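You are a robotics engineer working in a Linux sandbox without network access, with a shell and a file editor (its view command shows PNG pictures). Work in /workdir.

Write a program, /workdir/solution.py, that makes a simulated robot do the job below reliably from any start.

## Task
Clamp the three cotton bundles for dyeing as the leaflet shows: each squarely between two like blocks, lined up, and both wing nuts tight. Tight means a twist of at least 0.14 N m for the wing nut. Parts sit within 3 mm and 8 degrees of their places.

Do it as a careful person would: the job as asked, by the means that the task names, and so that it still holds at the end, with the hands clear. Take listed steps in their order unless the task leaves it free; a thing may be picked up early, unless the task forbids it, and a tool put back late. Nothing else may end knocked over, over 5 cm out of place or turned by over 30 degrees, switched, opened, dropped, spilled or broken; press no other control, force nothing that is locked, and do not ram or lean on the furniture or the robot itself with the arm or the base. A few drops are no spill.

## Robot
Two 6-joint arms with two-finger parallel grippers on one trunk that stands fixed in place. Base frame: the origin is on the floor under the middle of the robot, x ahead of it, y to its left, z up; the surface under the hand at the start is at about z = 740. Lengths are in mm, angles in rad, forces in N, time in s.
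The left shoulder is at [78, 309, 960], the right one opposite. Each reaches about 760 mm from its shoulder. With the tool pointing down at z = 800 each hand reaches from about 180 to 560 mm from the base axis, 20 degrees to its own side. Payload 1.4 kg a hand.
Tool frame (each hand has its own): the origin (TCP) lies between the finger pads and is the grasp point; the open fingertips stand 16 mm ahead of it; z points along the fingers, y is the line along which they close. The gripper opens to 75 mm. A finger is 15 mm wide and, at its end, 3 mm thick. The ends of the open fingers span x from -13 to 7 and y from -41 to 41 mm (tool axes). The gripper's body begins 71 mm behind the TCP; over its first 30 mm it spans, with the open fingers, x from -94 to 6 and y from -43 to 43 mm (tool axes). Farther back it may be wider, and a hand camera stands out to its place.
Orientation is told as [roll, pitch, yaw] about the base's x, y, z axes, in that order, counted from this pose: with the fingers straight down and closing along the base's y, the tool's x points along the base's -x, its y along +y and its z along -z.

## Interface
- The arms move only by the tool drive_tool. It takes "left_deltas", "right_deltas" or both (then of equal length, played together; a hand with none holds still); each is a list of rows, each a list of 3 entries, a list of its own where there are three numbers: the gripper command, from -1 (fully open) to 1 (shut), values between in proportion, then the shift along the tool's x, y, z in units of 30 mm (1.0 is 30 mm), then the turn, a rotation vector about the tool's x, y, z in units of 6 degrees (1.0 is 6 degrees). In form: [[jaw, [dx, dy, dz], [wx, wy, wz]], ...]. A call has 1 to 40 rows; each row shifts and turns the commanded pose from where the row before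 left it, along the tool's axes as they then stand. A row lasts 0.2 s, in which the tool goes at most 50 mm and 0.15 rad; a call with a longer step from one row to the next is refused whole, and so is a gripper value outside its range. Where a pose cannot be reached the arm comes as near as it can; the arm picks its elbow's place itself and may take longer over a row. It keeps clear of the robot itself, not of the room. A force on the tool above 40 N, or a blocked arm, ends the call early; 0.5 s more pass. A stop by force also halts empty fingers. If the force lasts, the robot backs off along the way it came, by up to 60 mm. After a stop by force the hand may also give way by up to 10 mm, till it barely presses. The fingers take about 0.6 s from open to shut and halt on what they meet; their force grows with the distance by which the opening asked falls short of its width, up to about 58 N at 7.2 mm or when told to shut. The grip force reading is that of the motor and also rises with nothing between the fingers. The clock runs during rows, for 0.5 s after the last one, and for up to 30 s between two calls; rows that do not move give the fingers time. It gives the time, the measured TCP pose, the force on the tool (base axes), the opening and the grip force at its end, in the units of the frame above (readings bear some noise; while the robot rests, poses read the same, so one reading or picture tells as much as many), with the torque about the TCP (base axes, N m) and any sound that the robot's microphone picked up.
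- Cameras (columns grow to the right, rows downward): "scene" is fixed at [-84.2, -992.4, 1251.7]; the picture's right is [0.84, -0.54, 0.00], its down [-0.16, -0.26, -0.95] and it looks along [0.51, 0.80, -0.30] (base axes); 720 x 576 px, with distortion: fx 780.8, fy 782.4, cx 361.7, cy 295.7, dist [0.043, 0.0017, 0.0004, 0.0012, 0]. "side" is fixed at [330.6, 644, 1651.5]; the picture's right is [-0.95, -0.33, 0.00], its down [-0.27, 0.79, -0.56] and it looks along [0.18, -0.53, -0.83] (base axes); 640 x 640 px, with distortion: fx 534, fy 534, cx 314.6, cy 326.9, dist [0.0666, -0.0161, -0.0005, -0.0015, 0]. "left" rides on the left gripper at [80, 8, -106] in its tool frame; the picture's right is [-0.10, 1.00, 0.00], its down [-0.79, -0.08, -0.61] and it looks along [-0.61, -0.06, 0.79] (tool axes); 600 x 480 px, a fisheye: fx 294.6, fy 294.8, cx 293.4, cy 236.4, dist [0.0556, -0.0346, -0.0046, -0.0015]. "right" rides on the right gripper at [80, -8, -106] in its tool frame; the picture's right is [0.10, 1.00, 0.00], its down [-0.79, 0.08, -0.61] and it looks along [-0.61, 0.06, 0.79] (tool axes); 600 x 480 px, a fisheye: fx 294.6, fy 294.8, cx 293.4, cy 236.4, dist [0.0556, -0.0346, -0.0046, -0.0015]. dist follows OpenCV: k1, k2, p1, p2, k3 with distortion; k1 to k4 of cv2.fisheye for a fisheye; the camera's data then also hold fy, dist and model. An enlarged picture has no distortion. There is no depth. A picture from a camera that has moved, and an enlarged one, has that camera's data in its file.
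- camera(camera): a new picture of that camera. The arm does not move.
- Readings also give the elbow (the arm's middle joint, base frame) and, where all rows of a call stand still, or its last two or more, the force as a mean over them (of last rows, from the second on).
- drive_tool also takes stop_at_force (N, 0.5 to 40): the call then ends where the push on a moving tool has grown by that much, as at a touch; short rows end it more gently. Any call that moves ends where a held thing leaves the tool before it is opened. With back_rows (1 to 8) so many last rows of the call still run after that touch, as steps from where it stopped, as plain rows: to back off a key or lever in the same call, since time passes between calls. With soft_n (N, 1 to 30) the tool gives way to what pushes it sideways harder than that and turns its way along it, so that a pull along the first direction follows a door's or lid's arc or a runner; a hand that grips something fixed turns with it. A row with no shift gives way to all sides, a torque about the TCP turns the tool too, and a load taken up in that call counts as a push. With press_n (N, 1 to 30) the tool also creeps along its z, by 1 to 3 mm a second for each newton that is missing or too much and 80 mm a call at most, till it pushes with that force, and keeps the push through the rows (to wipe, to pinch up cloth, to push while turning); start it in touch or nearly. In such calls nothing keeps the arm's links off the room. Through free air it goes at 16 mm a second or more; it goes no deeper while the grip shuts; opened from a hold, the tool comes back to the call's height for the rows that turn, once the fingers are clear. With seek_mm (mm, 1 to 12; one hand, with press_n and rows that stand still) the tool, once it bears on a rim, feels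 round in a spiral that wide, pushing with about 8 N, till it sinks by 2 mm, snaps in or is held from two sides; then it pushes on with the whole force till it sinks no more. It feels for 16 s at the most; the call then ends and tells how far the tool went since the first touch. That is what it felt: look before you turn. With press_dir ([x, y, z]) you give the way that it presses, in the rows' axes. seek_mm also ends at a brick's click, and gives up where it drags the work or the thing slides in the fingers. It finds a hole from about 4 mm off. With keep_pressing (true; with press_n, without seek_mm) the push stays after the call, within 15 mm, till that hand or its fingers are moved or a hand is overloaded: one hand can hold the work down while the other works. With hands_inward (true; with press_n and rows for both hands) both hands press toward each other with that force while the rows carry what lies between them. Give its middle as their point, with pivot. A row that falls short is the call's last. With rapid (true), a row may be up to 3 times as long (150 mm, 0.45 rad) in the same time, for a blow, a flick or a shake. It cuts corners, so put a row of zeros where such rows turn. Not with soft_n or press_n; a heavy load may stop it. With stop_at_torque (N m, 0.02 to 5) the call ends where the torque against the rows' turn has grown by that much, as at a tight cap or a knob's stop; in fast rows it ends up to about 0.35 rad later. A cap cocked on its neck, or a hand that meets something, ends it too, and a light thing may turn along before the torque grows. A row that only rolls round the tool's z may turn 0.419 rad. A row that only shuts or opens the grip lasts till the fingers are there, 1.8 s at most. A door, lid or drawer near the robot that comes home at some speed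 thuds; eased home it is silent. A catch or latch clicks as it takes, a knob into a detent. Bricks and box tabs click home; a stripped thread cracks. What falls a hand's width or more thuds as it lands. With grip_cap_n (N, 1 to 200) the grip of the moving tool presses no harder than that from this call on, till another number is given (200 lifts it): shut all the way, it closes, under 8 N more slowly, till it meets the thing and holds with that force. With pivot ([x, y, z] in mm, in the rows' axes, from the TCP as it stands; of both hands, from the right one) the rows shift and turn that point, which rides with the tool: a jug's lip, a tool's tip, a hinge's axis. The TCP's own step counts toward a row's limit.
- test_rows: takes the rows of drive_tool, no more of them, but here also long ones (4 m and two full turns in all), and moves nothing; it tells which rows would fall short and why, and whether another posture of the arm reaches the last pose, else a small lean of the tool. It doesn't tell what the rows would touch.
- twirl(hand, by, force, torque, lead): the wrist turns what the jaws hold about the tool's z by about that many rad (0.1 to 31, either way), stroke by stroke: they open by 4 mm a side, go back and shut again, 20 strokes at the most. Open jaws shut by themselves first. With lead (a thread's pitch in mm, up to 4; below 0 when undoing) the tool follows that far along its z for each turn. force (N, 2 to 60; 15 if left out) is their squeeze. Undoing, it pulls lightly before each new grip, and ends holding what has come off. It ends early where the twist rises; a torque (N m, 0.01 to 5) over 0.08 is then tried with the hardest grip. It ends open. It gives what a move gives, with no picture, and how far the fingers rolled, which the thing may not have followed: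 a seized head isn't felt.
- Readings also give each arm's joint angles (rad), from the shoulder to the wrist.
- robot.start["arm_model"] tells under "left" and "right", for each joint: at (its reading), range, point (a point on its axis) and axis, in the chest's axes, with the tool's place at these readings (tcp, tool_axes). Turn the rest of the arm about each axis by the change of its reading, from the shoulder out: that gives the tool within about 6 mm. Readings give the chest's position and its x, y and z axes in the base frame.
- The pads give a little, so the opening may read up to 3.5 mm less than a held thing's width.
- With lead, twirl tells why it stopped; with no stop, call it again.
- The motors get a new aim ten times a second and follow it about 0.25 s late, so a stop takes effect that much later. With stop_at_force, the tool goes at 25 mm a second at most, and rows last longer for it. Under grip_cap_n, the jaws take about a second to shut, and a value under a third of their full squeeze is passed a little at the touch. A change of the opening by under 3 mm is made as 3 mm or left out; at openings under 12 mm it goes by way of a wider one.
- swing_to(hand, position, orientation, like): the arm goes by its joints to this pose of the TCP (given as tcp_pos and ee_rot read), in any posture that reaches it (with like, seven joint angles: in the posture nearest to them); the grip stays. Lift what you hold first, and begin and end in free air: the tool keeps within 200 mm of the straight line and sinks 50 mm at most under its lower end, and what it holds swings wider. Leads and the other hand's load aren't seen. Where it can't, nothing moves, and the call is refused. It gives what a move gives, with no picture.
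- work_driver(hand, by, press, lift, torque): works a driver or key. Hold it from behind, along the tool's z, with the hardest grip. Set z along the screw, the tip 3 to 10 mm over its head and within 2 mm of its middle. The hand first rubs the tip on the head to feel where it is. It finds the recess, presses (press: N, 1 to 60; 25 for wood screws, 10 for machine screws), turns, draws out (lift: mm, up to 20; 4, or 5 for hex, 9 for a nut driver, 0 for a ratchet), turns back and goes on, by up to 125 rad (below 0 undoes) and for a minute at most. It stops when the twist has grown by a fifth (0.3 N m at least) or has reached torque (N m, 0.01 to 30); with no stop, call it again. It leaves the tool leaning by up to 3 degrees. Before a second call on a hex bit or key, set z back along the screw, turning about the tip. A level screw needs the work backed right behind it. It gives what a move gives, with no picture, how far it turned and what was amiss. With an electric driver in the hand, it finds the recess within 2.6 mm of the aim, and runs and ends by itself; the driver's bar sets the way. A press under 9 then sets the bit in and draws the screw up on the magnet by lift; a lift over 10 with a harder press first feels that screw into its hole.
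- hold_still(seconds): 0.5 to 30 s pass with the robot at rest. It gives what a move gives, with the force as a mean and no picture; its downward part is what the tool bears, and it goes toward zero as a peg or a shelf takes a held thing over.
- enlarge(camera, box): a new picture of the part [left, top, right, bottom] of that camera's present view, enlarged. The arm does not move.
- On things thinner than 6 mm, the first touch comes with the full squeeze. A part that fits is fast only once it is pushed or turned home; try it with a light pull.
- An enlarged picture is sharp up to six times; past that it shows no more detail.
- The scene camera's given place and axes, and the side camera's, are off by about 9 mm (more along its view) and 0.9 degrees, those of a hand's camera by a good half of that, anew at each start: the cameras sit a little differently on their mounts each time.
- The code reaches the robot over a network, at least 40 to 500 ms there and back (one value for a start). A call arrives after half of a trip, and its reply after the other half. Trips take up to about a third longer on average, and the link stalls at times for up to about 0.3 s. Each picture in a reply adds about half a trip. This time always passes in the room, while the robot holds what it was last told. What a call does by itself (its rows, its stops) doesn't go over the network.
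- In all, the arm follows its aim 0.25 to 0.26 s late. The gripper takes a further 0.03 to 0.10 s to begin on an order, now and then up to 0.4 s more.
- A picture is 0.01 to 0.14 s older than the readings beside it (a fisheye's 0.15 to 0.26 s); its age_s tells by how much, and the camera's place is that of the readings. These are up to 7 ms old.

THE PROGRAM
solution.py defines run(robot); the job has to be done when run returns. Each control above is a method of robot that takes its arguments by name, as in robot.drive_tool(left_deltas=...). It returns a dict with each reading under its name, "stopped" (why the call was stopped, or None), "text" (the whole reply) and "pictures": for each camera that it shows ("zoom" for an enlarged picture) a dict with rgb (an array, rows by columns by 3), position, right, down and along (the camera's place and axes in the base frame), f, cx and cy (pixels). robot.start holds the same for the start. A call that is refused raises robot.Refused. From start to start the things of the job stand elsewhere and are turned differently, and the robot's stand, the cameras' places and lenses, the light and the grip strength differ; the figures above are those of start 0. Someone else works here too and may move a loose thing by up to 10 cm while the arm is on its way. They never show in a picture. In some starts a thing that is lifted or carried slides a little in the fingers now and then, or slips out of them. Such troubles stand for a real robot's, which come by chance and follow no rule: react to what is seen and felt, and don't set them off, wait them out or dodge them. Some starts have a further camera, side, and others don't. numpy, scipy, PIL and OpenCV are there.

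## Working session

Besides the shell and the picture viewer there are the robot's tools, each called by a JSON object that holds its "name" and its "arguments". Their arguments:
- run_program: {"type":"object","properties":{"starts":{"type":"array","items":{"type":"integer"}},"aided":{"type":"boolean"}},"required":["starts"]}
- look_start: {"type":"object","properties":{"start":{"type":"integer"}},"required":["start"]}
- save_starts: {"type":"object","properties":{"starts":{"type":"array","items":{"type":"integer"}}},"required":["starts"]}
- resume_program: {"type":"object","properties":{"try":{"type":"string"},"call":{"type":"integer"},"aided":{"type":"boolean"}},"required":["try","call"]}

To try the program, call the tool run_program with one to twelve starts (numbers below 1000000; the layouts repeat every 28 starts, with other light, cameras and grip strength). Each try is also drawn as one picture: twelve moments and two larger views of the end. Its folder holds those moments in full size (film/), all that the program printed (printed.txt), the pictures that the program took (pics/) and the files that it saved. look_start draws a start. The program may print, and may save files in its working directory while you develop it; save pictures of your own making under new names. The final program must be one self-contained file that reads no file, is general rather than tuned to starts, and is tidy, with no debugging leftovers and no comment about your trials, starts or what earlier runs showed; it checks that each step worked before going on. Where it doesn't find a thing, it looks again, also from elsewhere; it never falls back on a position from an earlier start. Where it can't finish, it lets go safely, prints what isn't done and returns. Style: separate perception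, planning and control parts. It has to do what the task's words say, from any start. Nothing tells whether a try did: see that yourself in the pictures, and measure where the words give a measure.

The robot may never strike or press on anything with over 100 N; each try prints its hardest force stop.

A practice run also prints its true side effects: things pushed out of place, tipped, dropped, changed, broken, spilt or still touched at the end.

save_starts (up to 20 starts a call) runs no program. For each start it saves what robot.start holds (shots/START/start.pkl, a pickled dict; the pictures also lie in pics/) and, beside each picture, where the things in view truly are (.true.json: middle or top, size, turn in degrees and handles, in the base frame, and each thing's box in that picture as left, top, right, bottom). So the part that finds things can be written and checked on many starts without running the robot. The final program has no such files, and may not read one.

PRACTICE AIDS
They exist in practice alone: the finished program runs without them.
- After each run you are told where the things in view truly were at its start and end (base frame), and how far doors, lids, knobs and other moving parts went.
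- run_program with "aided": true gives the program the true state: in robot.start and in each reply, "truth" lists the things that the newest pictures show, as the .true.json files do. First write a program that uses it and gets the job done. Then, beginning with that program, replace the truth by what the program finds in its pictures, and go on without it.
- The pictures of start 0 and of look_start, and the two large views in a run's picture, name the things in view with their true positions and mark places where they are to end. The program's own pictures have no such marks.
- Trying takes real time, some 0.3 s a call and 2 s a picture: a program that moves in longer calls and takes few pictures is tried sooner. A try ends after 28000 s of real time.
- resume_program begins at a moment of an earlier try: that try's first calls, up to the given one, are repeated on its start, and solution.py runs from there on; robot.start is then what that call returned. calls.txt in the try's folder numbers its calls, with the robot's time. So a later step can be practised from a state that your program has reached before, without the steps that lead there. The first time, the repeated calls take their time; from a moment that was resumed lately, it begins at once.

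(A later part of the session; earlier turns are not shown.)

```bash
cd /workdir/dev; cat p3_arm.py; cat m_obs.py; cat m_tilt.py
```

```text
# ======================================================================================
# Perception: one estimate of the arms' errors and the parts' places
# ======================================================================================

UNKNOWNS = 132


class Estimate:
    """A Kalman filter over everything that the pictures tell about."""

    def __init__(self):
        self.covariance = np.zeros((UNKNOWNS, UNKNOWNS))
        self.unknowns = []

    def doubt(self, uncertain):
        return uncertain.slope @ self.covariance @ uncertain.slope.T + np.diag(np.square([0.1] * 3 + [0.001] * 3))

    def weigh(self, uncertain, fit):
        """The correction of all unknowns that a fit of this pose asks for, its gain, and its surprise."""
        doubt = self.doubt(uncertain)
        axes = np.kron(np.eye(2), uncertain.value[:3, :3].T @ fit.place[:3, :3])
        information = axes @ fit.information @ axes.T
        damping = np.linalg.inv(np.eye(6) + information @ doubt)
        force = damping @ (information @ twist_between(uncertain.value, fit.place) + axes @ fit.pull)
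        spread = self.covariance @ uncertain.slope.T
        return spread @ force, spread @ damping @ information @ spread.T, math.sqrt(abs(force @ doubt @ force))

    def absorb(self, uncertain, fit):
        correction, gain, _ = self.weigh(uncertain, fit)
        self.covariance -= (gain + gain.T) / 2
        for unknown in self.unknowns:
            unknown.correct(correction[unknown.rows])


class Uncertain:
    """A pose, and how a small twist of it depends on the estimate's unknowns."""

    def __init__(self, value, rows=slice(0, 0), slope=0.0):
        self.value = value
        self.slope = np.zeros((6, UNKNOWNS))
        self.slope[:, rows] = slope

    def __matmul__(self, other):
        slope = adjoint(inverse(other.value)) @ self.slope + other.slope
        return Uncertain(self.value @ other.value, slice(None), slope)

    def inverse(self):
        return Uncertain(inverse(self.value), slice(None), -adjoint(self.value) @ self.slope)


class Unknown:
    """A pose or a list of numbers in the estimate; a spread is a list of standard deviations."""

    def __init__(self, estimate, value, spread):
        first = estimate.unknowns[-1].rows.stop if estimate.unknowns else 0
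        self.rows = slice(first, first + len(spread))
        self.covariance = estimate.covariance
        self.value = value
        self.loosen(spread)
        estimate.unknowns.append(self)

    def loosen(self, spread, kept=1.0):
        self.covariance[self.rows] *= kept
        self.covariance[:, self.rows] *= kept
        self.covariance[self.rows, self.rows] += np.diag(np.square(spread))

    def reset(self, value, spread):
        self.value = value
        self.loosen(spread, kept=0.0)

    def correct(self, step):
        self.value = self.value + step if self.value.ndim == 1 else self.value @ twist_pose(step)

    def uncertain(self):
        return Uncertain(self.value, self.rows, np.eye(6))


def spread(sideways, up, tilt, yaw):
    """Standard deviations of a twist, from millimetres and degrees."""
    return np.array([sideways, sideways, up, tilt * DEG, tilt * DEG, yaw * DEG])


SHOULDER_OUT, UPPER_ARM, FOREARM, WRIST_LINK = 20.0, 264.0, 252.2, 74.0
WRIST_IN_TOOL = np.array([-44.0, 0.0, -166.3])
JOINT_RANGES = np.array([(-1.6, 1.6), (-1.2, 1.9), (0.36, 2.65), (-1.1, 1.70), (-1.35, 1.35), (-1.98, 1.98)])
HAND_OUTPOSTS = [(80, 0, -106), (0, 25, -85), (0, -25, -85), (-70, 25, -85), (-70, -25, -85)]
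PLATFORM_CORNER = (196, 450, 862)
ARM_ERRORS = np.r_[np.array([0.6, 1.0, 1.0, 4.0, 4.0, 6.0, 1.0, 1.0, 1.0, 0.25, 0.7, 0.25]) * DEG, 20, 20, 20]
DRIFT = spread(1.4, 1.0, 0.3, 0.25)


class Arm:
    """An arm's readings, and how its true pose differs from them.

    The joints are: azimuth, upper arm from upright, bend of elbow, bend of wrist, lean, roll.
    The errors are an offset for each, six terms of sag and a shift of the whole arm; what they
    leave out is the drift, which holds only near the pose at which it was seen.
    """

    def __init__(self, name, estimate, reply):
        self.name = name
        self.side = 1 if name == 'left' else -1
        self.root = np.array([60.0, 300.0 * self.side, 960.0])
        self.errors = Unknown(estimate, np.zeros(len(ARM_ERRORS)), ARM_ERRORS)
        self.drift = Unknown(estimate, np.eye(4), DRIFT)
        self.mount = Unknown(estimate, np.eye(4), spread(4, 6, 0.5, 0.5))
        self.calibrated = False
        self.read = None
        self.note(reply)
        self.fisheye = View(reply['pictures'][name])
        self.lens = inverse(self.read) @ self.fisheye.pose
        usual = tool_pose(self.point(0.0, 420, 820), 0.0, 0.15)
        position_is_about_right = Fit(usual, 1.0, 1.0, np.diag([1 / 5 ** 2] * 3 + [0] * 3), np.zeros(6))
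        estimate.absorb(self.uncertain(usual), position_is_about_right)

    def note(self, reply):
        turned = Rotation.from_euler('xyz', reply[self.name + '_ee_rot']).as_matrix()
        self.opening = reply[self.name + '_grip_width']
        self.note_pose(pose(turned @ FINGERS_DOWN, reply[self.name + '_tcp_pos']))

    def note_pose(self, read):
        if self.read is not None:
            step = twist_between(self.read, read)
            kept = math.exp(-(length(step[:3]) + 150 * length(step[3:])) / 150)
            self.drift.value = blend(np.eye(4), self.drift.value, kept)
            self.drift.loosen(DRIFT * math.sqrt(1 - kept ** 2), kept)
        self.read = read

    def point(self, azimuth, radius, z):
        return np.r_[(self.root + radius * heading(azimuth))[:2], z]

    def polar(self, point):
        x, y = point[:2] - self.root[:2]
        return math.atan2(y, x), math.hypot(x, y)

    def joints(self, tool):
        """The joint angles for a pose; beyond the arm's length, those of the stretched arm."""
        x, y, z = apply(tool, WRIST_IN_TOOL) - self.root
        azimuth = math.atan2(y, x)
        local = rotation((0, 0, -azimuth)) @ tool[:3, :3]
        lean = math.asin(max(-1.0, min(1.0, local[1, 2])))
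        slope = math.atan2(local[0, 2], local[2, 2]) % (2 * math.pi)
        roll = math.atan2(-local[1, 0], local[1, 1])
        out = math.hypot(x, y) - SHOULDER_OUT - WRIST_LINK * math.sin(slope)
        up = z - WRIST_LINK * math.cos(slope)
        cosine = (out * out + up * up - UPPER_ARM ** 2 - FOREARM ** 2) / (2 * UPPER_ARM * FOREARM)
        elbow = math.acos(max(-1.0, min(1.0, cosine)))
        upper = math.atan2(out, up) - math.atan2(FOREARM * math.sin(elbow), UPPER_ARM + FOREARM * math.cos(elbow))
        return np.array([azimuth, upper, elbow, slope - upper - elbow, lean, roll])

    def forward(self, joints):
        azimuth, upper, elbow, wrist, lean, roll = joints
        slopes = np.cumsum([upper, elbow, wrist])
        links = np.array([UPPER_ARM, FOREARM, WRIST_LINK])
        centre = self.point(azimuth, SHOULDER_OUT + links @ np.sin(slopes), self.root[2] + links @ np.cos(slopes))
        turned = Rotation.from_euler('ZYX', (azimuth, slopes[2], -lean)).as_matrix() @ rotation((0, 0, -roll))
        return pose(turned, centre - turned @ WRIST_IN_TOOL)

    def skeleton(self, tool):
        """Points along the middle of the arm, from the shoulder to the palm and out to the camera."""
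        azimuth, upper, elbow = self.joints(tool)[:3]
        knots = [self.point(azimuth, SHOULDER_OUT, self.root[2])]
        for link, slope in ((UPPER_ARM, upper), (FOREARM, upper + elbow)):
            knots.append(knots[-1] + link * (math.sin(slope) * heading(azimuth) + (0, 0, math.cos(slope))))
        knots += list(apply(tool, [WRIST_IN_TOOL, (-44, 0, -80), (60, 0, -106)]))
        return np.vstack([np.linspace(a, b, 5) for a, b in zip(knots, knots[1:])])

    def true_pose(self, read, errors=None):
        errors = self.errors.value if errors is None else errors
        joints = self.joints(read)
        upper, forearm, hand = np.cumsum(joints[1:4])
        sag = errors[6:12] * np.sin([upper, forearm, hand, joints[5] + math.pi / 2, joints[4], joints[5]])
        bent = joints + errors[:6] + (0, sag[0], sag[1], sag[2] + sag[3], sag[4] + sag[5], 0)
        return shift(*errors[12:]) @ self.forward(bent) @ inverse(self.forward(joints)) @ read

    def reading_for(self, tool, rounds=3):
        """What the arm must read for the tool to truly stand at this pose."""
        read = tool
        for _ in range(rounds):
            read = read @ inverse(self.true_pose(read) @ self.drift.value) @ tool
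        return read

    def slack(self, tool):
        """How far the joints stay inside their ranges at this pose; below zero it is out of reach."""
        joints = self.joints(self.reading_for(tool, rounds=1))
        return float(np.minimum(joints - JOINT_RANGES[:, 0], JOINT_RANGES[:, 1] - joints).min())

    def meets_body(self, tool):
        """Whether the camera or the hand would come too near the robot's platform or the arm's own foot."""
        outposts = apply(self.reading_for(tool, rounds=1), HAND_OUTPOSTS)
        return bool((np.abs(outposts) < PLATFORM_CORNER).all(1).any()) or self.polar(outposts[0])[1] < 105

    @property
    def pose(self):
        return self.true_pose(self.read) @ self.drift.value

    def uncertain(self, read=None):
        read = self.read if read is None else read
        tool = self.true_pose(read)
        slope = [twist_between(tool, self.true_pose(read, self.errors.value + 1e-4 * step)) / 1e-4
                 for step in np.eye(len(ARM_ERRORS))]
        return Uncertain(tool, self.errors.rows, np.transpose(slope)) @ self.drift.uncertain()

    def camera_in_tool(self):
        return Uncertain(self.lens) @ self.mount.uncertain()


ON_TABLE = spread(1000, 0.3, 0.3, 60)
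NUDGED = spread(2.5, 0.3, 0.3, 4)
ASKEW = spread(8, 8, 10, 20)
IN_FINGERS = spread(2.5, 2.0, 3, 3)
BAR_IN_FINGERS = np.array([2.5, 0.2, 2.0, 0.3 * DEG, 3 * DEG, 0.15 * DEG])


class Part:
    """A thing of the job.  Its holder is None for the table, else the base or an arm.

    A part that is settled in its place on the base serves as a mark of where the base is.
    """

    def __init__(self, shape, estimate):
        self.shape = shape
        self.local = Unknown(estimate, np.eye(4), ON_TABLE)
        self.holder = None
        self.found = self.settled = self.went_astray = False

    def put(self, holder, place, doubt):
        """From now on the part moves with this holder; `place` is its pose in the room."""
        self.holder, self.settled = holder, False
        self.local.reset(place if holder is None else inverse(holder.pose) @ place,
                         np.r_[doubt[:5], min(doubt[5], self.shape.symmetry / 4)])

    def lose(self):
        """Nothing is known any more of where the part is."""
        self.put(None, flat_on_table(self.pose), ON_TABLE)
        self.found, self.went_astray = False, True

    def play(self):
        """How the part may shift on its holder."""
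        if self.holder is None:
            return NUDGED
        return BAR_IN_FINGERS if self.shape is BAR else IN_FINGERS

    @property
    def pose(self):
        return self.local.value if self.holder is None else self.holder.pose @ self.local.value

    @property
    def position(self):
        return self.pose[:3, 3]

    def uncertain(self):
        return self.local.uncertain() if self.holder is None else self.holder.uncertain() @ self.local.uncertain()
class Observer:
    """Plain fits (no filter) of the base and the stacks from the idle hand's camera."""
    def __init__(s, job):
        s.job = job; sc = job.scene
        worker = job.planner.builder(job.base.pose)
        s.hand = next(h for a, h in job.hands.items() if a is not worker); arm = s.hand.arm
        job.hands[worker].park()
        target = job.base.position + (0, 0, 40)
        best = None
        for az in np.arange(0, 75, 5) * DEG * -arm.side:
            for r in (300, 350, 400, 450):
                p = arm.point(az, r, 860); t = job.planner.facing(arm, p, target)
                d = length((p - target)[:2]); side = abs(unit(p - target) @ job.base.pose[:3, 1])
                if arm.slack(t) > 0.05 and not arm.meets_body(t) and d > 290 and p[0] > 250:
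                    c = d / 200 - 2 * side
                    if best is None or c < best[0]: best = (c, t)
        s.hand.set_opening(75); s.hand.travel(best[1]); s.hand.parked = lambda: True
        job.base.local.loosen(DRAGGED); sc.measure_clamp(arm); sc.measure_clamp(arm)
        s.parts = [x.part for x in job.slots[3:9]]; s.last = None; s.local = {p: p.local.value.copy() for p in s.parts}; s.base0 = None
    def look(s, tag):
        job = s.job; sc = job.scene; arm = s.hand.arm
        pts = apply(job.base.pose, [(x, y, z) for x in (-125, 125) for y, z in ((-36, 0), (36, 0), (0, 76))])
        v = sc.close_view(arm, pts, 3); sc._stage(v, job.base)
        exp = inverse(v.pose) @ job.base.pose if s.base0 is None else s.base0
        fb = match(v, BASE, exp, np.diag(np.square(spread(4, 1, 1, 1.5)))); B = fb.place
        moved = twist_between(exp, B); s.base0 = B; out = []
        for p in s.parts:
            sc._stage(v, p); v.screens = [(sh, B @ inverse(job.base.pose) @ v.pose @ pl, m) if sh.name not in ('finger', 'palm', 'gripper') else (sh, pl, m) for sh, pl, m in v.screens]
            f = match(v, p.shape, B @ s.local[p], np.diag(np.square(spread(1.0, 0.02, 0.02, 1.0))))
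            if f.support > 0.5: s.local[p] = level_pose(*(inverse(B) @ f.place)[:2, 3], s.local[p][2, 3], yaw_of(inverse(B) @ f.place))
            out.append(s.local[p][:2, 3].copy() if f.support > 0.5 else (np.nan, np.nan))
        out = np.array(out); d = out - s.last if s.last is not None else out * 0
        s.last = np.where(np.isnan(out), s.last if s.last is not None else out, out)
        log('OBS %-8s' % tag, 'base', _fmt(moved), 'dx', d[:, 0], 'dy', d[:, 1], 'y', out[:, 1])
def main(job):
    obs = Observer(job); obs.look('first'); obs.look('again')
    grip, turn_ = Job.grip_nut, Job.turn_nut
    def grip_nut(self, hand, nut, grasp):
        hand.open(48); obs.look('released'); grip(self, hand, nut, grasp); obs.look('gripped')
    def turn_nut(self, *a):
        r = turn_(self, *a); obs.look('turned'); return r
    Job.grip_nut, Job.turn_nut = grip_nut, turn_nut
    for slot in job.slots[-2:]:
        job.persist(job.tighten, slot); obs.look('done'); verdict(job, job.scene.robot, False)
def gauge(job, tag):
    out = []
    hand = job.hand_for(job.planner.builder(job.base.pose))
    for k in range(3):
        stack = job.slots[k:9:3]; top = stack[-1].part.position
        hand.set_opening(WIDEST_OPENING)
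        hand.travel(tool_pose(top + (0, 0, 85), hand.arm.polar(top)[0], PITCHES[1]))
        job.base.local.loosen(DRAGGED)
        for s in stack[1:]: s.part.local.loosen(spread(2, 0.1, 0.1, 1.5))
        job.scene.bar.local.loosen(spread(0.6, 0.1, 0.05, 0.2))
        job.scene.measure_clamp(hand.arm)
        ok = job.scene.measure_stack(hand.arm, [s.part for s in stack])
        out += ['%s%s' % ((s.part.local.value - s.place)[:2, 3], '' if o else '?') for s, o in zip(stack[1:2], ok[1:2])] + ['|']
    log('GAUGE', tag, *out, 'bar', job.scene.bar.local.value[:2, 3]); verdict(job, job.scene.robot, False)
def main(job):
    px = job.scene.robot
    slot = job.slots[-1]; nut = slot.part; move = job.planner.turning(nut); hand = job.hand_for(move.arm)
    def grip():
        hand.set_opening(48)
        hand.travel(shift(z=30) @ job.planner.stroke_start(hand.arm, nut.pose, move.grasp))
        job.follow_nut(hand.arm, nut)
        job.grip_nut(hand, nut, move.grasp)
        return hand.arm.pose, job.base.pose
    def leave(tag):
        hand.open(48); hand.rise(45); gauge(job, tag)
    def tilted(a):
        e = B @ shift(y=36 * np.sign(a))
        return e @ turn(x=-a * DEG) @ inverse(e) @ start
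    def ease(steps, rows=2):
        R = [[1 - 2 * w / 75, [0, 0, 0], [0, 0, 0]] for w in steps for _ in range(rows)]
        hand.reply = px.drive_tool(**{hand.arm.name + '_deltas': R}); hand.arm.note(hand.reply); hand.set_opening(steps[-1])
    def aside(d): return B @ shift(y=d) @ inverse(B) @ start
    gauge(job, 'first')
    start, B = grip()
    for _ in range(14):
        hand.drive([tilted(2.5)]); ease([32, 35.1, 38.2, 41.3, 44.4, 48]); hand.drive([start]); hand.close(200)
    leave('tilt+eased release')
    start, B = grip()
    for _ in range(14):
        hand.open(48); hand.drive([aside(2.5)]); hand.close(5); hand.close(200); hand.drive([start])
    leave('off-centre gentle grip')
    start, B = grip()
    for _ in range(14):
        hand.open(48); hand.drive([aside(2.5)]); hand.close(200); hand.drive([start])
    leave('off-centre grip')
    start, B = grip()
    for _ in range(14):
        hand.drive([tilted(2.5)]); hand.open(48); hand.drive([start]); hand.close(200)
    leave('tilt+release')
```

```bash
cd /workdir/dev; cat p5_plan.py | sed -n 1,411p
```

```text
# ======================================================================================
# Planning
# ======================================================================================

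@dataclass
class Grip:
    """How a kind of part is held."""
    width: float
    force: float
    tip_height: float                    # of the fingertips over the part's underside
    yaw: float = 0.0                     # of the tool in the part's frame
    across: float = 0.0                  # from the part's origin to the middle between the jaws
    pitch: float = 14 * DEG              # the one that suits best
    offsets: tuple = (0,)                # where along the part it may be held

    @property
    def opening(self):
        return min(WIDEST_OPENING, round(self.width + 22))

    @property
    def release(self):
        return round(self.width + 12)


GRIPS = {'round': Grip(38, 30, 7.0),
         'square': Grip(33.6, 30, 7.0),
         'triangle': Grip(37.5, 30, 7.0, across=6.25),
         'bundle': Grip(52, 15, 4.5),
         'bar': Grip(40, 55, 3.0, pitch=3 * DEG, offsets=(0, -30, 30)),
         'nut': Grip(36, 200, 6.0, yaw=math.pi / 2)}
STUD_GRIP = Grip(6, 55, 50)
PITCHES = np.array([14, 3, 24, -8, 33, 41, 46]) * DEG
FINE_PITCHES = PITCHES[:4]
PAD_MIDDLE, FINGERTIP = (-1.0, 0.0, 11.0), [(6.5, 0.0, 16.0), (-6.5, 0.0, 16.0)]
HOOK_GAP, HOOK_HEIGHT = 12, 2.5          # where the fingertips come down to hook an edge: behind it, over the table
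SHUT_TIPS = [(x, y, 16.0) for x in (-6.5, 6.5) for y in (-2.5, 2.5)]
TABLE_GRID = np.array([(x, y, TABLE_Z) for x in range(240, 620, 20) for y in range(-640, 660, 20)])
LOOK_HEIGHT = 45.0
IMPOSSIBLE = 100.0
EASY_ELBOW = 0.6                         # a straighter arm follows small corrections poorly
STROKE_END = 90 * DEG                    # of the hand, to either side of the arm's direction


def grasp_pose(grip, pitch, flip=0.0):
    """The tool's pose in the frame of a part that it grips."""
    tool = tool_pose((0, 0, 0), 0.0, pitch)
    tool[:3, 3] = -apply(tool, PAD_MIDDLE)[0], 0, grip.tip_height - apply(tool, FINGERTIP)[:, 2].min()
    return shift(y=grip.across) @ turn(z=grip.yaw + flip) @ tool


def ways_to_hold(shape, pitches):
    """The grasps of a kind of part at these pitches, each with its cost."""
    grip = GRIPS[shape.name]
    return [(2.5 * abs(pitch - grip.pitch) + abs(offset) / 60, shift(offset) @ grasp_pose(grip, pitch, flip))
            for pitch in pitches for flip in ((0.0, math.pi) if grip.across else (0.0,)) for offset in grip.offsets]


def squared_in_jaws(held):
    """The pose in the tool's frame that a part takes when the jaws shut on its flat y faces."""
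    across = np.array([0.0, math.copysign(1, held[1, 1]), 0.0])
    return pose(rotation(np.cross(held[:3, 1], across)) @ held[:3, :3], held[:3, 3] * (1, 0, 1))


def tool_yaw(tool):
    return math.atan2(-tool[0, 1], tool[1, 1])


def gap(shape, place, part, floor=0.0):
    """About the least distance, up to 40 mm, from a shape at a pose to what of a part rises above the floor."""
    bodies = [body for body in part.shape.bodies if part.position[2] + body.vertices[:, 2].max() > floor]
    points = apply(inverse(part.pose) @ place, shape.points)
    points = points[(points[:, 2] < part.shape.height + 40) & (np.hypot(*points[:, :2].T) < part.shape.radius + 60)]
    if not len(points) or not bodies:
        return 40.0
    edges = apply(inverse(place) @ part.pose, np.vstack([body.points for body in bodies]))
    return float(min(*(body.distance(points).min() for body in bodies), shape.distance(edges).min(), 40.0))


@dataclass
class Move:
    """An arm that takes a part by a grasp, and the pose to which it is to bring the part."""
    cost: float
    arm: Arm
    grasp: np.ndarray
    goal: np.ndarray


def easiest(moves):
    return min((move for move in moves if move.cost < IMPOSSIBLE), key=lambda move: move.cost, default=None)


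class Planner:
    """Chooses arms, grasps, places and paths from what the scene knows."""

    def __init__(self, scene):
        self.scene = scene
        self.failed_grasps = []          # poses of the tool; the next attempt comes from another side

    def clearance(self, shape, place, *ignored, floor=0.0):
        return min((gap(shape, place, part, floor) for part in self.scene.standing(*ignored)), default=40.0)

    # ---------------------------------------------------------------- paths

    @staticmethod
    def within_reach(arm, tool):
        """The pose, drawn in or raised forward as far as the elbow and the wrist need it."""
        for _ in range(40):
            elbow, wrist = arm.joints(arm.reading_for(tool, rounds=1))[2:4]
            azimuth = arm.polar(tool[:3, 3])[0]
            if elbow < JOINT_RANGES[2, 0] - 0.03:
                tool = shift(*-4 * heading(azimuth)) @ tool
            elif wrist > JOINT_RANGES[3, 1]:
                tool = pose(rotation(1.5 * DEG * heading(azimuth - math.pi / 2)) @ tool[:3, :3], tool[:3, 3])
            else:
                break
        return tool

    def sweep(self, arm, start, end):
        """Poses from start to end, round the arm's root and the way that the wrist can turn."""
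        def unfold(tool):
            azimuth, radius = arm.polar(tool[:3, 3])
            yaw = azimuth + wrap(tool_yaw(tool) - azimuth)
            return np.array([azimuth, radius, tool[2, 3], yaw]), turn(z=-yaw) @ pose(tool[:3, :3])

        (first, first_lean), (last, last_lean) = unfold(start), unfold(end)
        count = 1 + int(max(length(end[:3, 3] - start[:3, 3]) / 30, abs(last[3] - first[3]) / 0.25))
        poses = []
        for share in np.linspace(0, 1, count + 1):
            azimuth, radius, z, yaw = first + (last - first) * share
            tool = level_pose(*arm.point(azimuth, radius, z), yaw) @ blend(first_lean, last_lean, share)
            poses.append(self.within_reach(arm, tool))
        return poses

    def route(self, arm, goal):
        """Up, across and down to the goal, no higher than is needed to pass well clear of things."""
        start = arm.pose
        bodies = [(gripper_shape(5 * math.ceil(arm.opening / 5)), np.eye(4))]
        bodies += [(part.shape, part.local.value) for part in self.scene.parts if part.holder is arm]
        for height in TABLE_Z + np.array([160] if self.scene.missing() else [40, 65, 90, 115, 135, 160]):
            path = self.sweep(arm, *(shift(z=max(0, height - tool[2, 3])) @ tool for tool in (start, goal)))
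            if all(self.clearance(shape, tool @ local) > 14 for tool in path for shape, local in bodies) \
                    and not any(map(arm.meets_body, path)):
                break
        return path

    @staticmethod
    def facing(arm, position, target):
        """The tool's pose at a position from which its camera has the target in the free part of its picture."""
        yaw, pitch = math.atan2(*(target - position)[1::-1]), 0.0
        for _ in range(3):
            sight = target - apply(tool_pose(position, yaw, pitch), arm.lens[:3, 3])
            pitch = math.atan2(length(sight[:2]), -sight[2]) - 17 * DEG
        return tool_pose(position, yaw, pitch)

    def watch_poses(self, watcher, worker, tool):
        """Two poses from which the watcher together best sees the bar's ends past the worker at this pose."""
        base = self.scene.base.pose
        middle = apply(base, (0, 0, 60))
        ends = apply(base, [(x, 0, z) for x in STUDS for z in (BOARD_TOP + 10, STUD_TOP + 15)])
        busy, gripper, back = worker.skeleton(tool), gripper_shape(40), inverse(tool)

        def keeps_off(watching):
            return nearest(np.vstack([watcher.skeleton(watching), watching[:3, 3]]), np.vstack([busy, ends])) > 150

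        poses, gains = [], []
        for offset, radius, z in itertools.product(range(-60, 31, 10), range(240, 600, 50), range(900, 1110, 40)):
            position = watcher.point(watcher.polar(middle)[0] - offset * DEG * watcher.side, radius, z)
            watching = self.facing(watcher, position, middle)
            if not 230 < position[0] < 560 or watcher.slack(watching) < 0.05 or watcher.meets_body(watching) \
                    or not keeps_off(watching):
                continue
            eye = apply(watching, watcher.lens[:3, 3])
            free = ~gripper.hides(apply(back, eye), apply(back, ends), 12.0)
            free &= [nearest(np.linspace(eye, end, 20), busy[:15]) > 60 for end in ends]
            sights = ends[1::2] - eye
            worth = (0.1 + 0.9 * free.reshape(2, 2).all(1)) * (400 / np.linalg.norm(sights, axis=1)) ** 2
            worth *= ramp(unit(eye - middle)[2], 0.2, 0.45)
            poses.append(watching)
            gains.append([w * (np.eye(3) - np.outer(s, s)) for w, s in zip(worth, unit(sights))])
        gains = np.reshape(gains, (-1, 2, 3, 3))
        doubts = np.trace(np.linalg.inv(gains[:, None] + gains + 0.05 * np.eye(3)), axis1=3, axis2=4).sum(2)
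        for pair in np.transpose(np.unravel_index(np.argsort(doubts, axis=None), doubts.shape)):
            if all(map(keeps_off, self.sweep(watcher, *(poses[k] for k in pair)))):
                return [poses[k] for k in pair]
        return []

    # ---------------------------------------------------------------- grasps

    def strain(self, arm, tool, opening, *ignored):
        """How awkward it is to work at this pose of the tool; at least IMPOSSIBLE where it cannot be done."""
        slack = min(arm.slack(tool), arm.slack(shift(z=30) @ tool) + 0.02)
        gripper = gripper_shape(opening)
        heights = apply(tool, gripper.corners)[:, 2]
        too_low = heights < TABLE_Z + np.where(gripper.corners[:, 2] < -20, 7, 0.5)
        if slack < 0 or too_low.any() or arm.meets_body(tool):
            return IMPOSSIBLE * (2 + abs(slack))
        clearance = self.clearance(gripper, tool, *ignored, floor=heights.min() - 1.0)
        if clearance < 2.5:
            return IMPOSSIBLE + 2.5 - clearance
        failures = sum(length(twist_between(tool, failed) * (1, 1, 1, 50, 50, 50)) < 30
                       for failed in self.failed_grasps)
        return 4 * max(0.0, 0.2 - slack) + max(0.0, 1 - clearance / 12) + 0.15 * abs(arm.joints(tool)[5]) + failures

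    def best_turn(self, arm, part, place, grasp, opening=None):
        """The least strain of holding the part at a place by this grasp, and the place turned to suit."""
        opening = opening or GRIPS[part.shape.name].release
        turned = [place @ like for like in part.shape.likenesses()]
        return min(((self.strain(arm, each @ grasp, opening, part), each) for each in turned),
                   key=lambda option: option[0])

    def pickups(self, part, pitches):
        """For each arm and way to hold the part: its cost, the arm and the grasp."""
        for arm, (cost, grasp) in itertools.product(self.scene.arms, ways_to_hold(part.shape, pitches)):
            if arm.polar(part.position)[1] < 720:
                strain, turned = self.best_turn(arm, part, part.pose, grasp, GRIPS[part.shape.name].opening)
                if strain < IMPOSSIBLE:
                    yield strain + cost, arm, inverse(part.pose) @ turned @ grasp

    def goal_strain(self, arm, part, goal, grasp):
        """The strain of holding the part at its goal; a nut also has to be turned there.

        The arm that is farther from the base is only used where it has reach to spare for lining the part up.
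        """
        if part.shape is NUT:
            return self.stroke_strain(arm, part, goal, grasp)
        strain, turned = self.best_turn(arm, part, goal, grasp)
        stretched = strain < IMPOSSIBLE and arm.joints(arm.reading_for(shift(z=30) @ turned @ grasp))[2] < EASY_ELBOW
        return IMPOSSIBLE if stretched and arm is not self.builder(self.scene.base.pose) else strain

    def direct(self, part, goal):
        """The easiest way to take the part to the goal in one go, or None."""
        return easiest(Move(cost + self.goal_strain(arm, part, goal, grasp), arm, grasp, goal)
                       for cost, arm, grasp in self.pickups(part, FINE_PITCHES))

    @staticmethod
    def stroke_room(arm, tool):
        """How far the hand may still turn clockwise."""
        return wrap(tool_yaw(tool) - arm.polar(tool[:3, 3])[0]) + STROKE_END

    def stroke_start(self, arm, place, grasp):
        """The tool's pose at which it grips a nut for the longest stroke."""
        tools = [place @ like @ grasp for like in NUT.likenesses()]
        return min(tools, key=lambda tool: abs(self.stroke_room(arm, tool) - STROKE_END - 15 * DEG))

    def stroke_strain(self, arm, nut, place, grasp):
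        """The strain of turning a nut at this place through whole strokes."""
        middle = arm.polar(place[:3, 3])[0] - tool_yaw(place @ grasp)
        return max(self.strain(arm, place @ turn(z=middle + angle) @ grasp, GRIPS['nut'].release, nut)
                   for angle in (-STROKE_END, 0, STROKE_END))

    def turning(self, nut):
        """The easiest arm and grasp by which to turn a nut that is on its stud, or None."""
        return easiest(Move(cost + self.stroke_strain(arm, nut, nut.pose, grasp), arm, grasp, nut.pose)
                       for arm in self.scene.arms for cost, grasp in ways_to_hold(NUT, FINE_PITCHES))

    # ---------------------------------------------------------------- bringing parts within reach

    def room(self, part, points, yaw, kept_free=()):
        """At each of the points, how far the part would keep from all else, and from the table's edge."""
        spine, girth = (np.linspace(-135, 135, 10), 24) if part.shape is BAR else ([0.0], part.shape.radius)
        discs = points[:, None] + np.outer(spine, heading(yaw)) + (0, 0, 5)
        others = [(other.shape, other.pose) for other in self.scene.standing(part)] + list(kept_free)
        rooms = [shape.solids[0].distance(apply(inverse(place), discs)).min(1) for shape, place in others]
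        inside = [min(map(self.scene.room_on_table, row[[0, -1]])) for row in discs]
        return np.min(rooms, axis=0) - girth, np.array(inside) - girth

    def spots(self, part, points, yaw, kept_free=()):
        """Those of the points at which the part may stand, each with the room that it has there."""
        rooms, inside = self.room(part, points, yaw, kept_free)
        return [(point, room) for point, room in zip(points, np.minimum(rooms, inside - 10)) if room > 10]

    def useful_grasps(self, arm, part, goal=None):
        """The grasps by which the arm could take the part on to its goal, if it has one."""
        grasps = [grasp for _, grasp in ways_to_hold(part.shape, FINE_PITCHES[:3])]
        return [grasp for grasp in grasps
                if goal is not None and self.goal_strain(arm, part, goal, grasp) < IMPOSSIBLE] or grasps

    def taking_strain(self, arm, part, place, grasps):
        """How awkward it would be for the arm to take the part from this place by one of the grasps."""
        return min(self.best_turn(arm, part, place, grasp, GRIPS[part.shape.name].opening)[0] for grasp in grasps)

    def first_pickups(self, part):
        """The pickups that will do for a part which is only to be set down elsewhere."""
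        return self.pickups(part, FINE_PITCHES if part.shape is BAR else PITCHES)

    def relay(self, part, receiver, final_goal, kept_free):
        """A move that sets the part down on the table where the receiving arm gets at it well, or None."""
        grasps = self.useful_grasps(receiver, part, final_goal)
        elsewhere = TABLE_GRID[np.linalg.norm(TABLE_GRID - part.position, axis=1) > 30]
        pickups = sorted(self.first_pickups(part), key=lambda pickup: pickup[0])
        yaws = np.arange(0, 180, 15) * DEG if part.shape is BAR else [0.0]
        options = [(max(0, abs(receiver.polar(point)[1] - 370) - 80) / 25 + max(0, arm.polar(point)[1] - 480) / 50
                    + max(0, 50 - room) / 15 + length(point - part.position) / 400, arm, point, yaw)
                   for yaw in yaws if pickups for point, room in self.spots(part, elsewhere, yaw, kept_free)
                   for arm in {pickup[1] for pickup in pickups}
                   if receiver.polar(point)[1] < 600 and arm.polar(point)[1] < (600 if part.shape is BAR else 720)]
        moves = []
        for awkwardness, arm, point, yaw in sorted(options, key=lambda option: option[0])[:400]:
            if moves and awkwardness > easiest(moves).cost - 1:
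                break
            if part.shape is not BAR:
                yaw = np.mean([each.polar(point)[0] for each in (arm, receiver)]) - GRIPS[part.shape.name].yaw
            goal = level_pose(*point, yaw)
            awkwardness += self.taking_strain(receiver, part, goal, grasps)
            own = [pickup for pickup in pickups if pickup[1] is arm][:7]
            moves += [Move(cost + awkwardness + self.best_turn(arm, part, goal, grasp)[0], arm, grasp, goal)
                      for cost, _, grasp in own if awkwardness < IMPOSSIBLE]
            moves = [move for move in moves if move.cost < IMPOSSIBLE]
        return easiest(moves)

    @staticmethod
    def press_pose(arm, point, roll):
        """The pose, as upright as the arm's reach allows, at which the shut fingertips bear on a point."""
        for pitch in np.arange(0, 56, 3) * DEG:
            tool = tool_pose((0, 0, 0), arm.polar(point)[0], pitch) @ turn(z=roll)
            tips = apply(tool, SHUT_TIPS)
            tool[:3, 3] = point - (*tips[:, :2].mean(0), tips[:, 2].min())
            if arm.slack(tool) > (0.25 if pitch < 40 * DEG else 0.12):
                break
        return tool

    @staticmethod
    def purchases(part, way):
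        """Where the fingertips may bear, from the part's foot, to draw it that way; each with its risk of slipping."""
        top = np.array([0, 0, HUB_TOP if part.shape is NUT else part.shape.height])
        across = abs(way @ part.pose[:3, 1])
        if part.shape is BAR and across > math.cos(32 * DEG):
            yield 6 * (1 - across), (0, 0, HOOK_HEIGHT) - way * (GRIPS['bar'].width / 2 + HOOK_GAP) / across
        yield 4 if part.shape is BAR else 0, top

    def drag(self, part, receiver):
        """How to draw in a part that cannot be carried: the arm and the poses of its shut fingers, or None."""
        yaw = yaw_of(part.pose)
        takers = [receiver] if any(self.first_pickups(part)) else self.scene.arms
        steps = np.array([(x, y, 0) for x in range(-200, 1, 10) for y in range(-300, 301, 20)])
        points = flat_on_table(part.pose)[:3, 3] + steps
        options = [(length(point - part.position) / 100 + max(0, 35 - room) / 8 + max(0, arm.polar(point)[1] - 490) / 15
                    + 3 * (arm is not receiver), arm, point)
                   for point, room in self.spots(part, points, yaw)
                   for arm in takers if arm.polar(point)[1] < 560]
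        best, grasps = (IMPOSSIBLE, None), self.useful_grasps(receiver, part)
        for awkwardness, taker, point in sorted(options, key=lambda option: option[0])[:200]:
            if awkwardness > best[0] - 0.5:
                break
            track = np.linspace(part.position, point, 2 + int(length(point - part.position) / 25))
            rooms = self.room(part, track, yaw)[0]
            blocked = rooms[1:].min() < min(8, rooms[0])
            if blocked or self.taking_strain(taker, part, level_pose(*point, yaw), grasps) >= IMPOSSIBLE:
                continue
            purchases = self.purchases(part, unit(point - part.position))
            for (risk, purchase), arm, roll in itertools.product(purchases, self.scene.arms, (-90 * DEG, 90 * DEG)):
                if arm.polar(part.position)[1] < 750 and awkwardness + risk < best[0]:
                    tools = [self.press_pose(arm, each + purchase, roll) for each in track]
                    strain = risk + max(self.strain(arm, tool, 0, part) for tool in tools)
                    strain += 8 * max(0, tilt_of(tools[0]) - 35 * DEG)
                    best = min(best, (awkwardness + strain, (arm, tools)), key=lambda option: option[0])
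        return best[1]

    # ---------------------------------------------------------------- the base

    @staticmethod
    def stretch(arm, *base_poses):
        """For each pose of the base, by how much it lies outside the ring in which the arm turns a nut at ease."""
        grasp = grasp_pose(GRIPS['nut'], PITCHES[0])
        for reach in range(475, 410, -5):
            hub = arm.point(0.0, reach, TABLE_Z + BAR_TOP + 30)
            if min(arm.slack(level_pose(*hub, yaw) @ grasp) for yaw in (0.0, math.pi)) > 0.09:
                break
        radii = np.array([[arm.polar(apply(place, (x, 0, 0)))[1] for x in (*STUDS, 0)] for place in base_poses])
        return np.maximum(radii.max(1) - reach, 260 - radii.min(1))

    def builder(self, base_pose):
        """The arm that best reaches the base at this pose."""
        return min(self.scene.arms, key=lambda arm: self.stretch(arm, base_pose)[0])

    def base_move(self):
        """Where to slide the base so that one arm reaches both studs: the path, and the parts in its way."""
        base, best = self.scene.base, (math.inf, None, [])
        steps = range(-200, 201, 20)
        goals = [level_pose(*base.position + (x, y, 0), yaw_of(base.pose) + yaw * DEG)
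                 for x in steps for y in steps for yaw in (0, -12, 12, -25, 25, -40, 40, -55, 55)]
        options = []
        for goal, stretch in zip(goals, np.min([self.stretch(arm, *goals) for arm in self.scene.arms], axis=0)):
            if stretch < -8:
                ends = apply(goal, [(x, 0, 0) for x in STUDS]) - apply(base.pose, [(x, 0, 0) for x in STUDS])
                twist = abs(wrap(yaw_of(goal) - yaw_of(base.pose)))
                options.append((np.linalg.norm(ends, axis=1).mean() + 100 * twist + 2 * max(0, stretch + 25), goal))
        for cost, goal in sorted(options, key=lambda option: option[0]):
            if cost > best[0]:
                break
            if min(self.scene.room_on_table(corner) for corner in apply(goal, BASE.solids[0].vertices)) < 15:
                continue
            path = [blend(base.pose, goal, share) for share in np.linspace(0, 1, 6)[1:]]
            gaps = {part: [BASE.solids[0].distance(apply(inverse(place) @ part.pose, part.shape.points)).min()
                           for place in path] for part in self.scene.on_table() if part is not base}
            in_way = [part for part in gaps if min(gaps[part]) < 10 or gaps[part][-1] < 22]
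            cost += sum(1000 if part.shape is BAR else 90 for part in in_way)
            best = min(best, (cost, path, in_way), key=lambda option: option[0])
        return best[1:]

    def stud_grasp(self, path):
        """The easiest arm and grasp by which to slide the base along the path, or None."""
        base, moves = self.scene.base, []
        for arm, x, pitch, yaw in itertools.product(self.scene.arms, STUDS, PITCHES[:5], np.arange(0, 360, 20) * DEG):
            grasp = shift(x) @ turn(z=yaw) @ grasp_pose(STUD_GRIP, pitch)
            cost = sum(self.strain(arm, place @ grasp, 40, base) for place in (base.pose, path[-1]))
            travel = length((path[-1] @ grasp - base.pose @ grasp)[:3, 3])
            moves.append(Move(cost + abs(pitch) - travel / 30, arm, grasp, path[-1]))
        return easiest(moves)
```

```bash
cd /workdir/dev; sed -n 1,193p p1_shapes.py | grep -n -i -A12 "nut\b\|NUT =\|BAR =\|BUNDLE =\|BLOCKS =" | sed -n 1,110p; grep OBS ../runs/078*/log.txt | cut -c1-70 | sed -n 1,50p
```

```text
152:BLOCKS = [Shape('round', [prism(circle(18.85, corners=48), 0, 16, bevel=0.3)], DEG),
153-          Shape('square', [prism(rectangle(33.6, 33.6), 0, 16, bevel=0.4)], math.pi / 2),
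154-          Shape('triangle', [prism(triangle(43.3), 0, 16, bevel=0.5)], 2 * math.pi / 3)]
155:BUNDLE = Shape('bundle', [prism(rectangle(52, 52), 0, 20, bevel=0.5)], math.pi / 2, outline_only=True)
156:BAR = Shape('bar', [prism(rectangle(300, 40), 0, 12, 3, bevel=0.45)], math.pi,
157-            [rim(circle(3.7, (x, 0), 20), 12) for x in STUDS])
158:NUT = Shape(
159:    'nut',
160-    [loft(circle(9.5), 1.4, circle(8.85), 2.05, 1.8),
161-     loft(circle(6.4, corners=24), 2.1, circle(5.88, corners=24), HUB_TOP, 1.6)]
162-    + [Solid([(side * x, y, z) for x, z in WING for y in (-1.55, 1.55)], 1.6) for side in (-1, 1)],
163-    math.pi, [rim(circle(3.32), HUB_TOP)], coloured=0)
164-
165-# Cuts through a finger in the tool's frame: z, back x, front x, thickness.
166-FINGER = [(16.0, -6.5, 6.5, 2.5), (-12.8, -31.8, 7.8, 6.3), (-51.0, -65.0, 9.0, 21.3)]
167-FINGER_ROOT = [(-12.8, -38.0, 7.8, 6.3), (-42.0, -96.0, 9.0, 20.0), (-70.0, -96.0, 9.0, 26.0)]
168-WIDEST_OPENING = 75
169-PALM = Shape('palm', [prism(rectangle(107, 130, (-42.5, 0)), -102, -58, 12)])
170-WRIST_AND_CAMERA = [prism(rectangle(90, 80, (-44, 0)), -200, -102, 20),
171-                    prism(rectangle(30, 46, (86, 0)), -127, -94, 10)]
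[521 979s] OBS first    base (-2.6 8.2 2.6|-0.2 0.3 -2.2) dx [-0. -0. 
[522 979s] OBS again    base (0.1 -0.2 0.0|0.0 -0.0 0.1) dx [-0.2 -0.1
[527 992s] OBS released base (-0.2 1.9 0.5|0.0 0.1 -0.4) dx [-1.  -0.7
[534 1004s] OBS gripped  base (0.0 -1.3 -0.1|-0.0 -0.1 0.4) dx [-0.5 -
[536 1012s] OBS turned   base (-0.2 1.2 0.9|-1.3 0.0 -0.4) dx [ 0.3  0
[538 1015s] OBS released base (-0.1 0.6 -0.6|1.2 0.0 -0.2) dx [-0.4 -0
[545 1031s] OBS gripped  base (0.3 -0.1 -0.1|-0.0 -0.0 0.1) dx [-0.   
[547 1040s] OBS turned   base (-0.8 3.1 0.9|-0.4 0.2 -0.8) dx [-1.  -1
[549 1043s] OBS released base (0.0 0.6 -0.3|0.6 0.0 -0.2) dx [-0.7 -0.
[556 1059s] OBS gripped  base (-0.0 -0.1 -0.1|-0.0 -0.0 0.2) dx [ 0.3 
[558 1068s] OBS turned   base (0.5 -1.2 0.0|-0.5 -0.1 0.3) dx [0.7 0.5
[560 1071s] OBS released base (-0.6 1.8 0.0|0.5 0.1 -0.5) dx [-0.9 -0.
[567 1087s] OBS gripped  base (1.0 -1.7 -0.5|-0.0 -0.1 0.5) dx [0.5 0.
[569 1096s] OBS turned   base (-0.2 0.9 0.4|-0.5 0.1 -0.2) dx [ 0.1 -0
[571 1098s] OBS released base (0.0 -0.0 -0.4|0.5 -0.0 0.1) dx [-0.1  0
[578 1115s] OBS gripped  base (0.6 -2.1 -0.4|-0.0 -0.1 0.6) dx [1.  1.
[581 1125s] OBS turned   base (-0.1 0.6 0.2|-0.2 0.1 -0.3) dx [-0.4 -0
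[583 1128s] OBS released base (-0.0 0.2 -0.1|0.3 -0.0 0.1) dx [ 0.1  0
[590 1144s] OBS gripped  base (1.0 -1.9 -0.5|0.0 -0.1 0.5) dx [0.6 1. 
[592 1153s] OBS turned   base (-0.1 0.5 0.5|-0.8 0.0 -0.2) dx [ 0.2 -0
[594 1156s] OBS released base (-0.0 0.4 -0.4|0.8 0.0 -0.1) dx [-0.3  0
[601 1173s] OBS gripped  base (0.4 -1.9 -0.5|0.0 -0.1 0.6) dx [1.  1. 
[603 1181s] OBS turned   base (-0.2 0.6 0.3|-0.4 0.0 -0.1) dx [-0.2 -0
[605 1184s] OBS released base (0.1 0.0 -0.3|0.4 0.0 -0.0) dx [0.  0.1 
[612 1200s] OBS gripped  base (0.2 -0.6 -0.3|0.0 -0.0 0.2) dx [0.3 0.4
[614 1209s] OBS turned   base (0.2 -0.8 0.1|-0.5 -0.0 0.2) dx [0.1 0.2
[616 1212s] OBS released base (-0.1 0.3 -0.3|0.5 0.0 -0.1) dx [0.1 0.2
[623 1228s] OBS gripped  base (-0.0 0.3 0.0|-0.0 0.0 0.0) dx [-0.2 -0.
[625 1237s] OBS turned   base (0.5 -1.9 0.3|-1.2 -0.1 0.5) dx [0.8 0.9
[627 1240s] OBS released base (-0.1 0.5 -0.7|1.2 0.0 -0.1) dx [0.1 0. 
[634 1256s] OBS gripped  base (-0.8 -0.1 -0.0|0.1 0.0 0.2) dx [-0.4 -0
[651 1287s] OBS turned   base (0.0 -1.7 0.5|-1.5 -0.1 0.3) dx [0.8 0.7
[653 1290s] OBS released base (0.0 0.8 -0.9|1.7 0.0 -0.1) dx [ 0.2  0.
[660 1306s] OBS gripped  base (-0.3 0.6 0.2|-0.2 0.0 -0.2) dx [-0.3 -0
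[677 1336s] OBS turned   base (0.2 0.1 0.3|-0.6 0.0 -0.1) dx [-0.2 -0.
[679 1340s] OBS released base (0.1 -0.1 -0.4|0.6 -0.0 0.1) dx [ 0.1  0
[686 1357s] OBS gripped  base (0.2 0.5 0.0|0.0 0.0 -0.1) dx [ 0.  -0. 
[701 1378s] OBS turned   base (1.3 -14.0 0.4|0.3 -0.1 -4.9) dx [-0.7 -
[704 1385s] OBS done     base (0.3 -0.8 -0.5|-0.3 -0.0 0.2) dx [0.3 0.
[710 1394s] OBS released base (0.2 -0.5 -0.2|0.1 -0.0 0.0) dx [ 0.4  0
[717 1405s] OBS gripped  base (0.0 0.8 0.0|0.0 0.0 0.1) dx [-0.  -0.1 
[719 1415s] OBS turned   base (-0.2 1.0 0.3|-0.6 -0.0 0.6) dx [0.1 0.1
[721 1418s] OBS released base (-0.3 0.8 -0.2|0.6 0.0 -0.2) dx [-0.3 -0
[728 1434s] OBS gripped  base (0.2 -0.0 -0.1|-0.0 -0.0 0.2) dx [ 0.1  
[730 1444s] OBS turned   base (0.2 -1.3 -0.3|-0.0 -0.0 0.2) dx [0.4 0.
[732 1446s] OBS released base (-1.0 2.6 0.5|0.0 0.1 -0.6) dx [-0.7 -0.
[739 1462s] OBS gripped  base (0.8 -1.5 -0.3|-0.1 -0.1 0.4) dx [0.4 0.
[742 1472s] OBS turned   base (-1.2 -0.0 0.1|0.1 0.0 -0.4) dx [-0.1 -0
[744 1475s] OBS released base (-0.0 0.0 -0.0|0.0 0.0 -0.0) dx [-0.  -0
[751 1491s] OBS gripped  base (0.3 0.0 -0.0|-0.1 -0.0 0.3) dx [ 0.1  0
```

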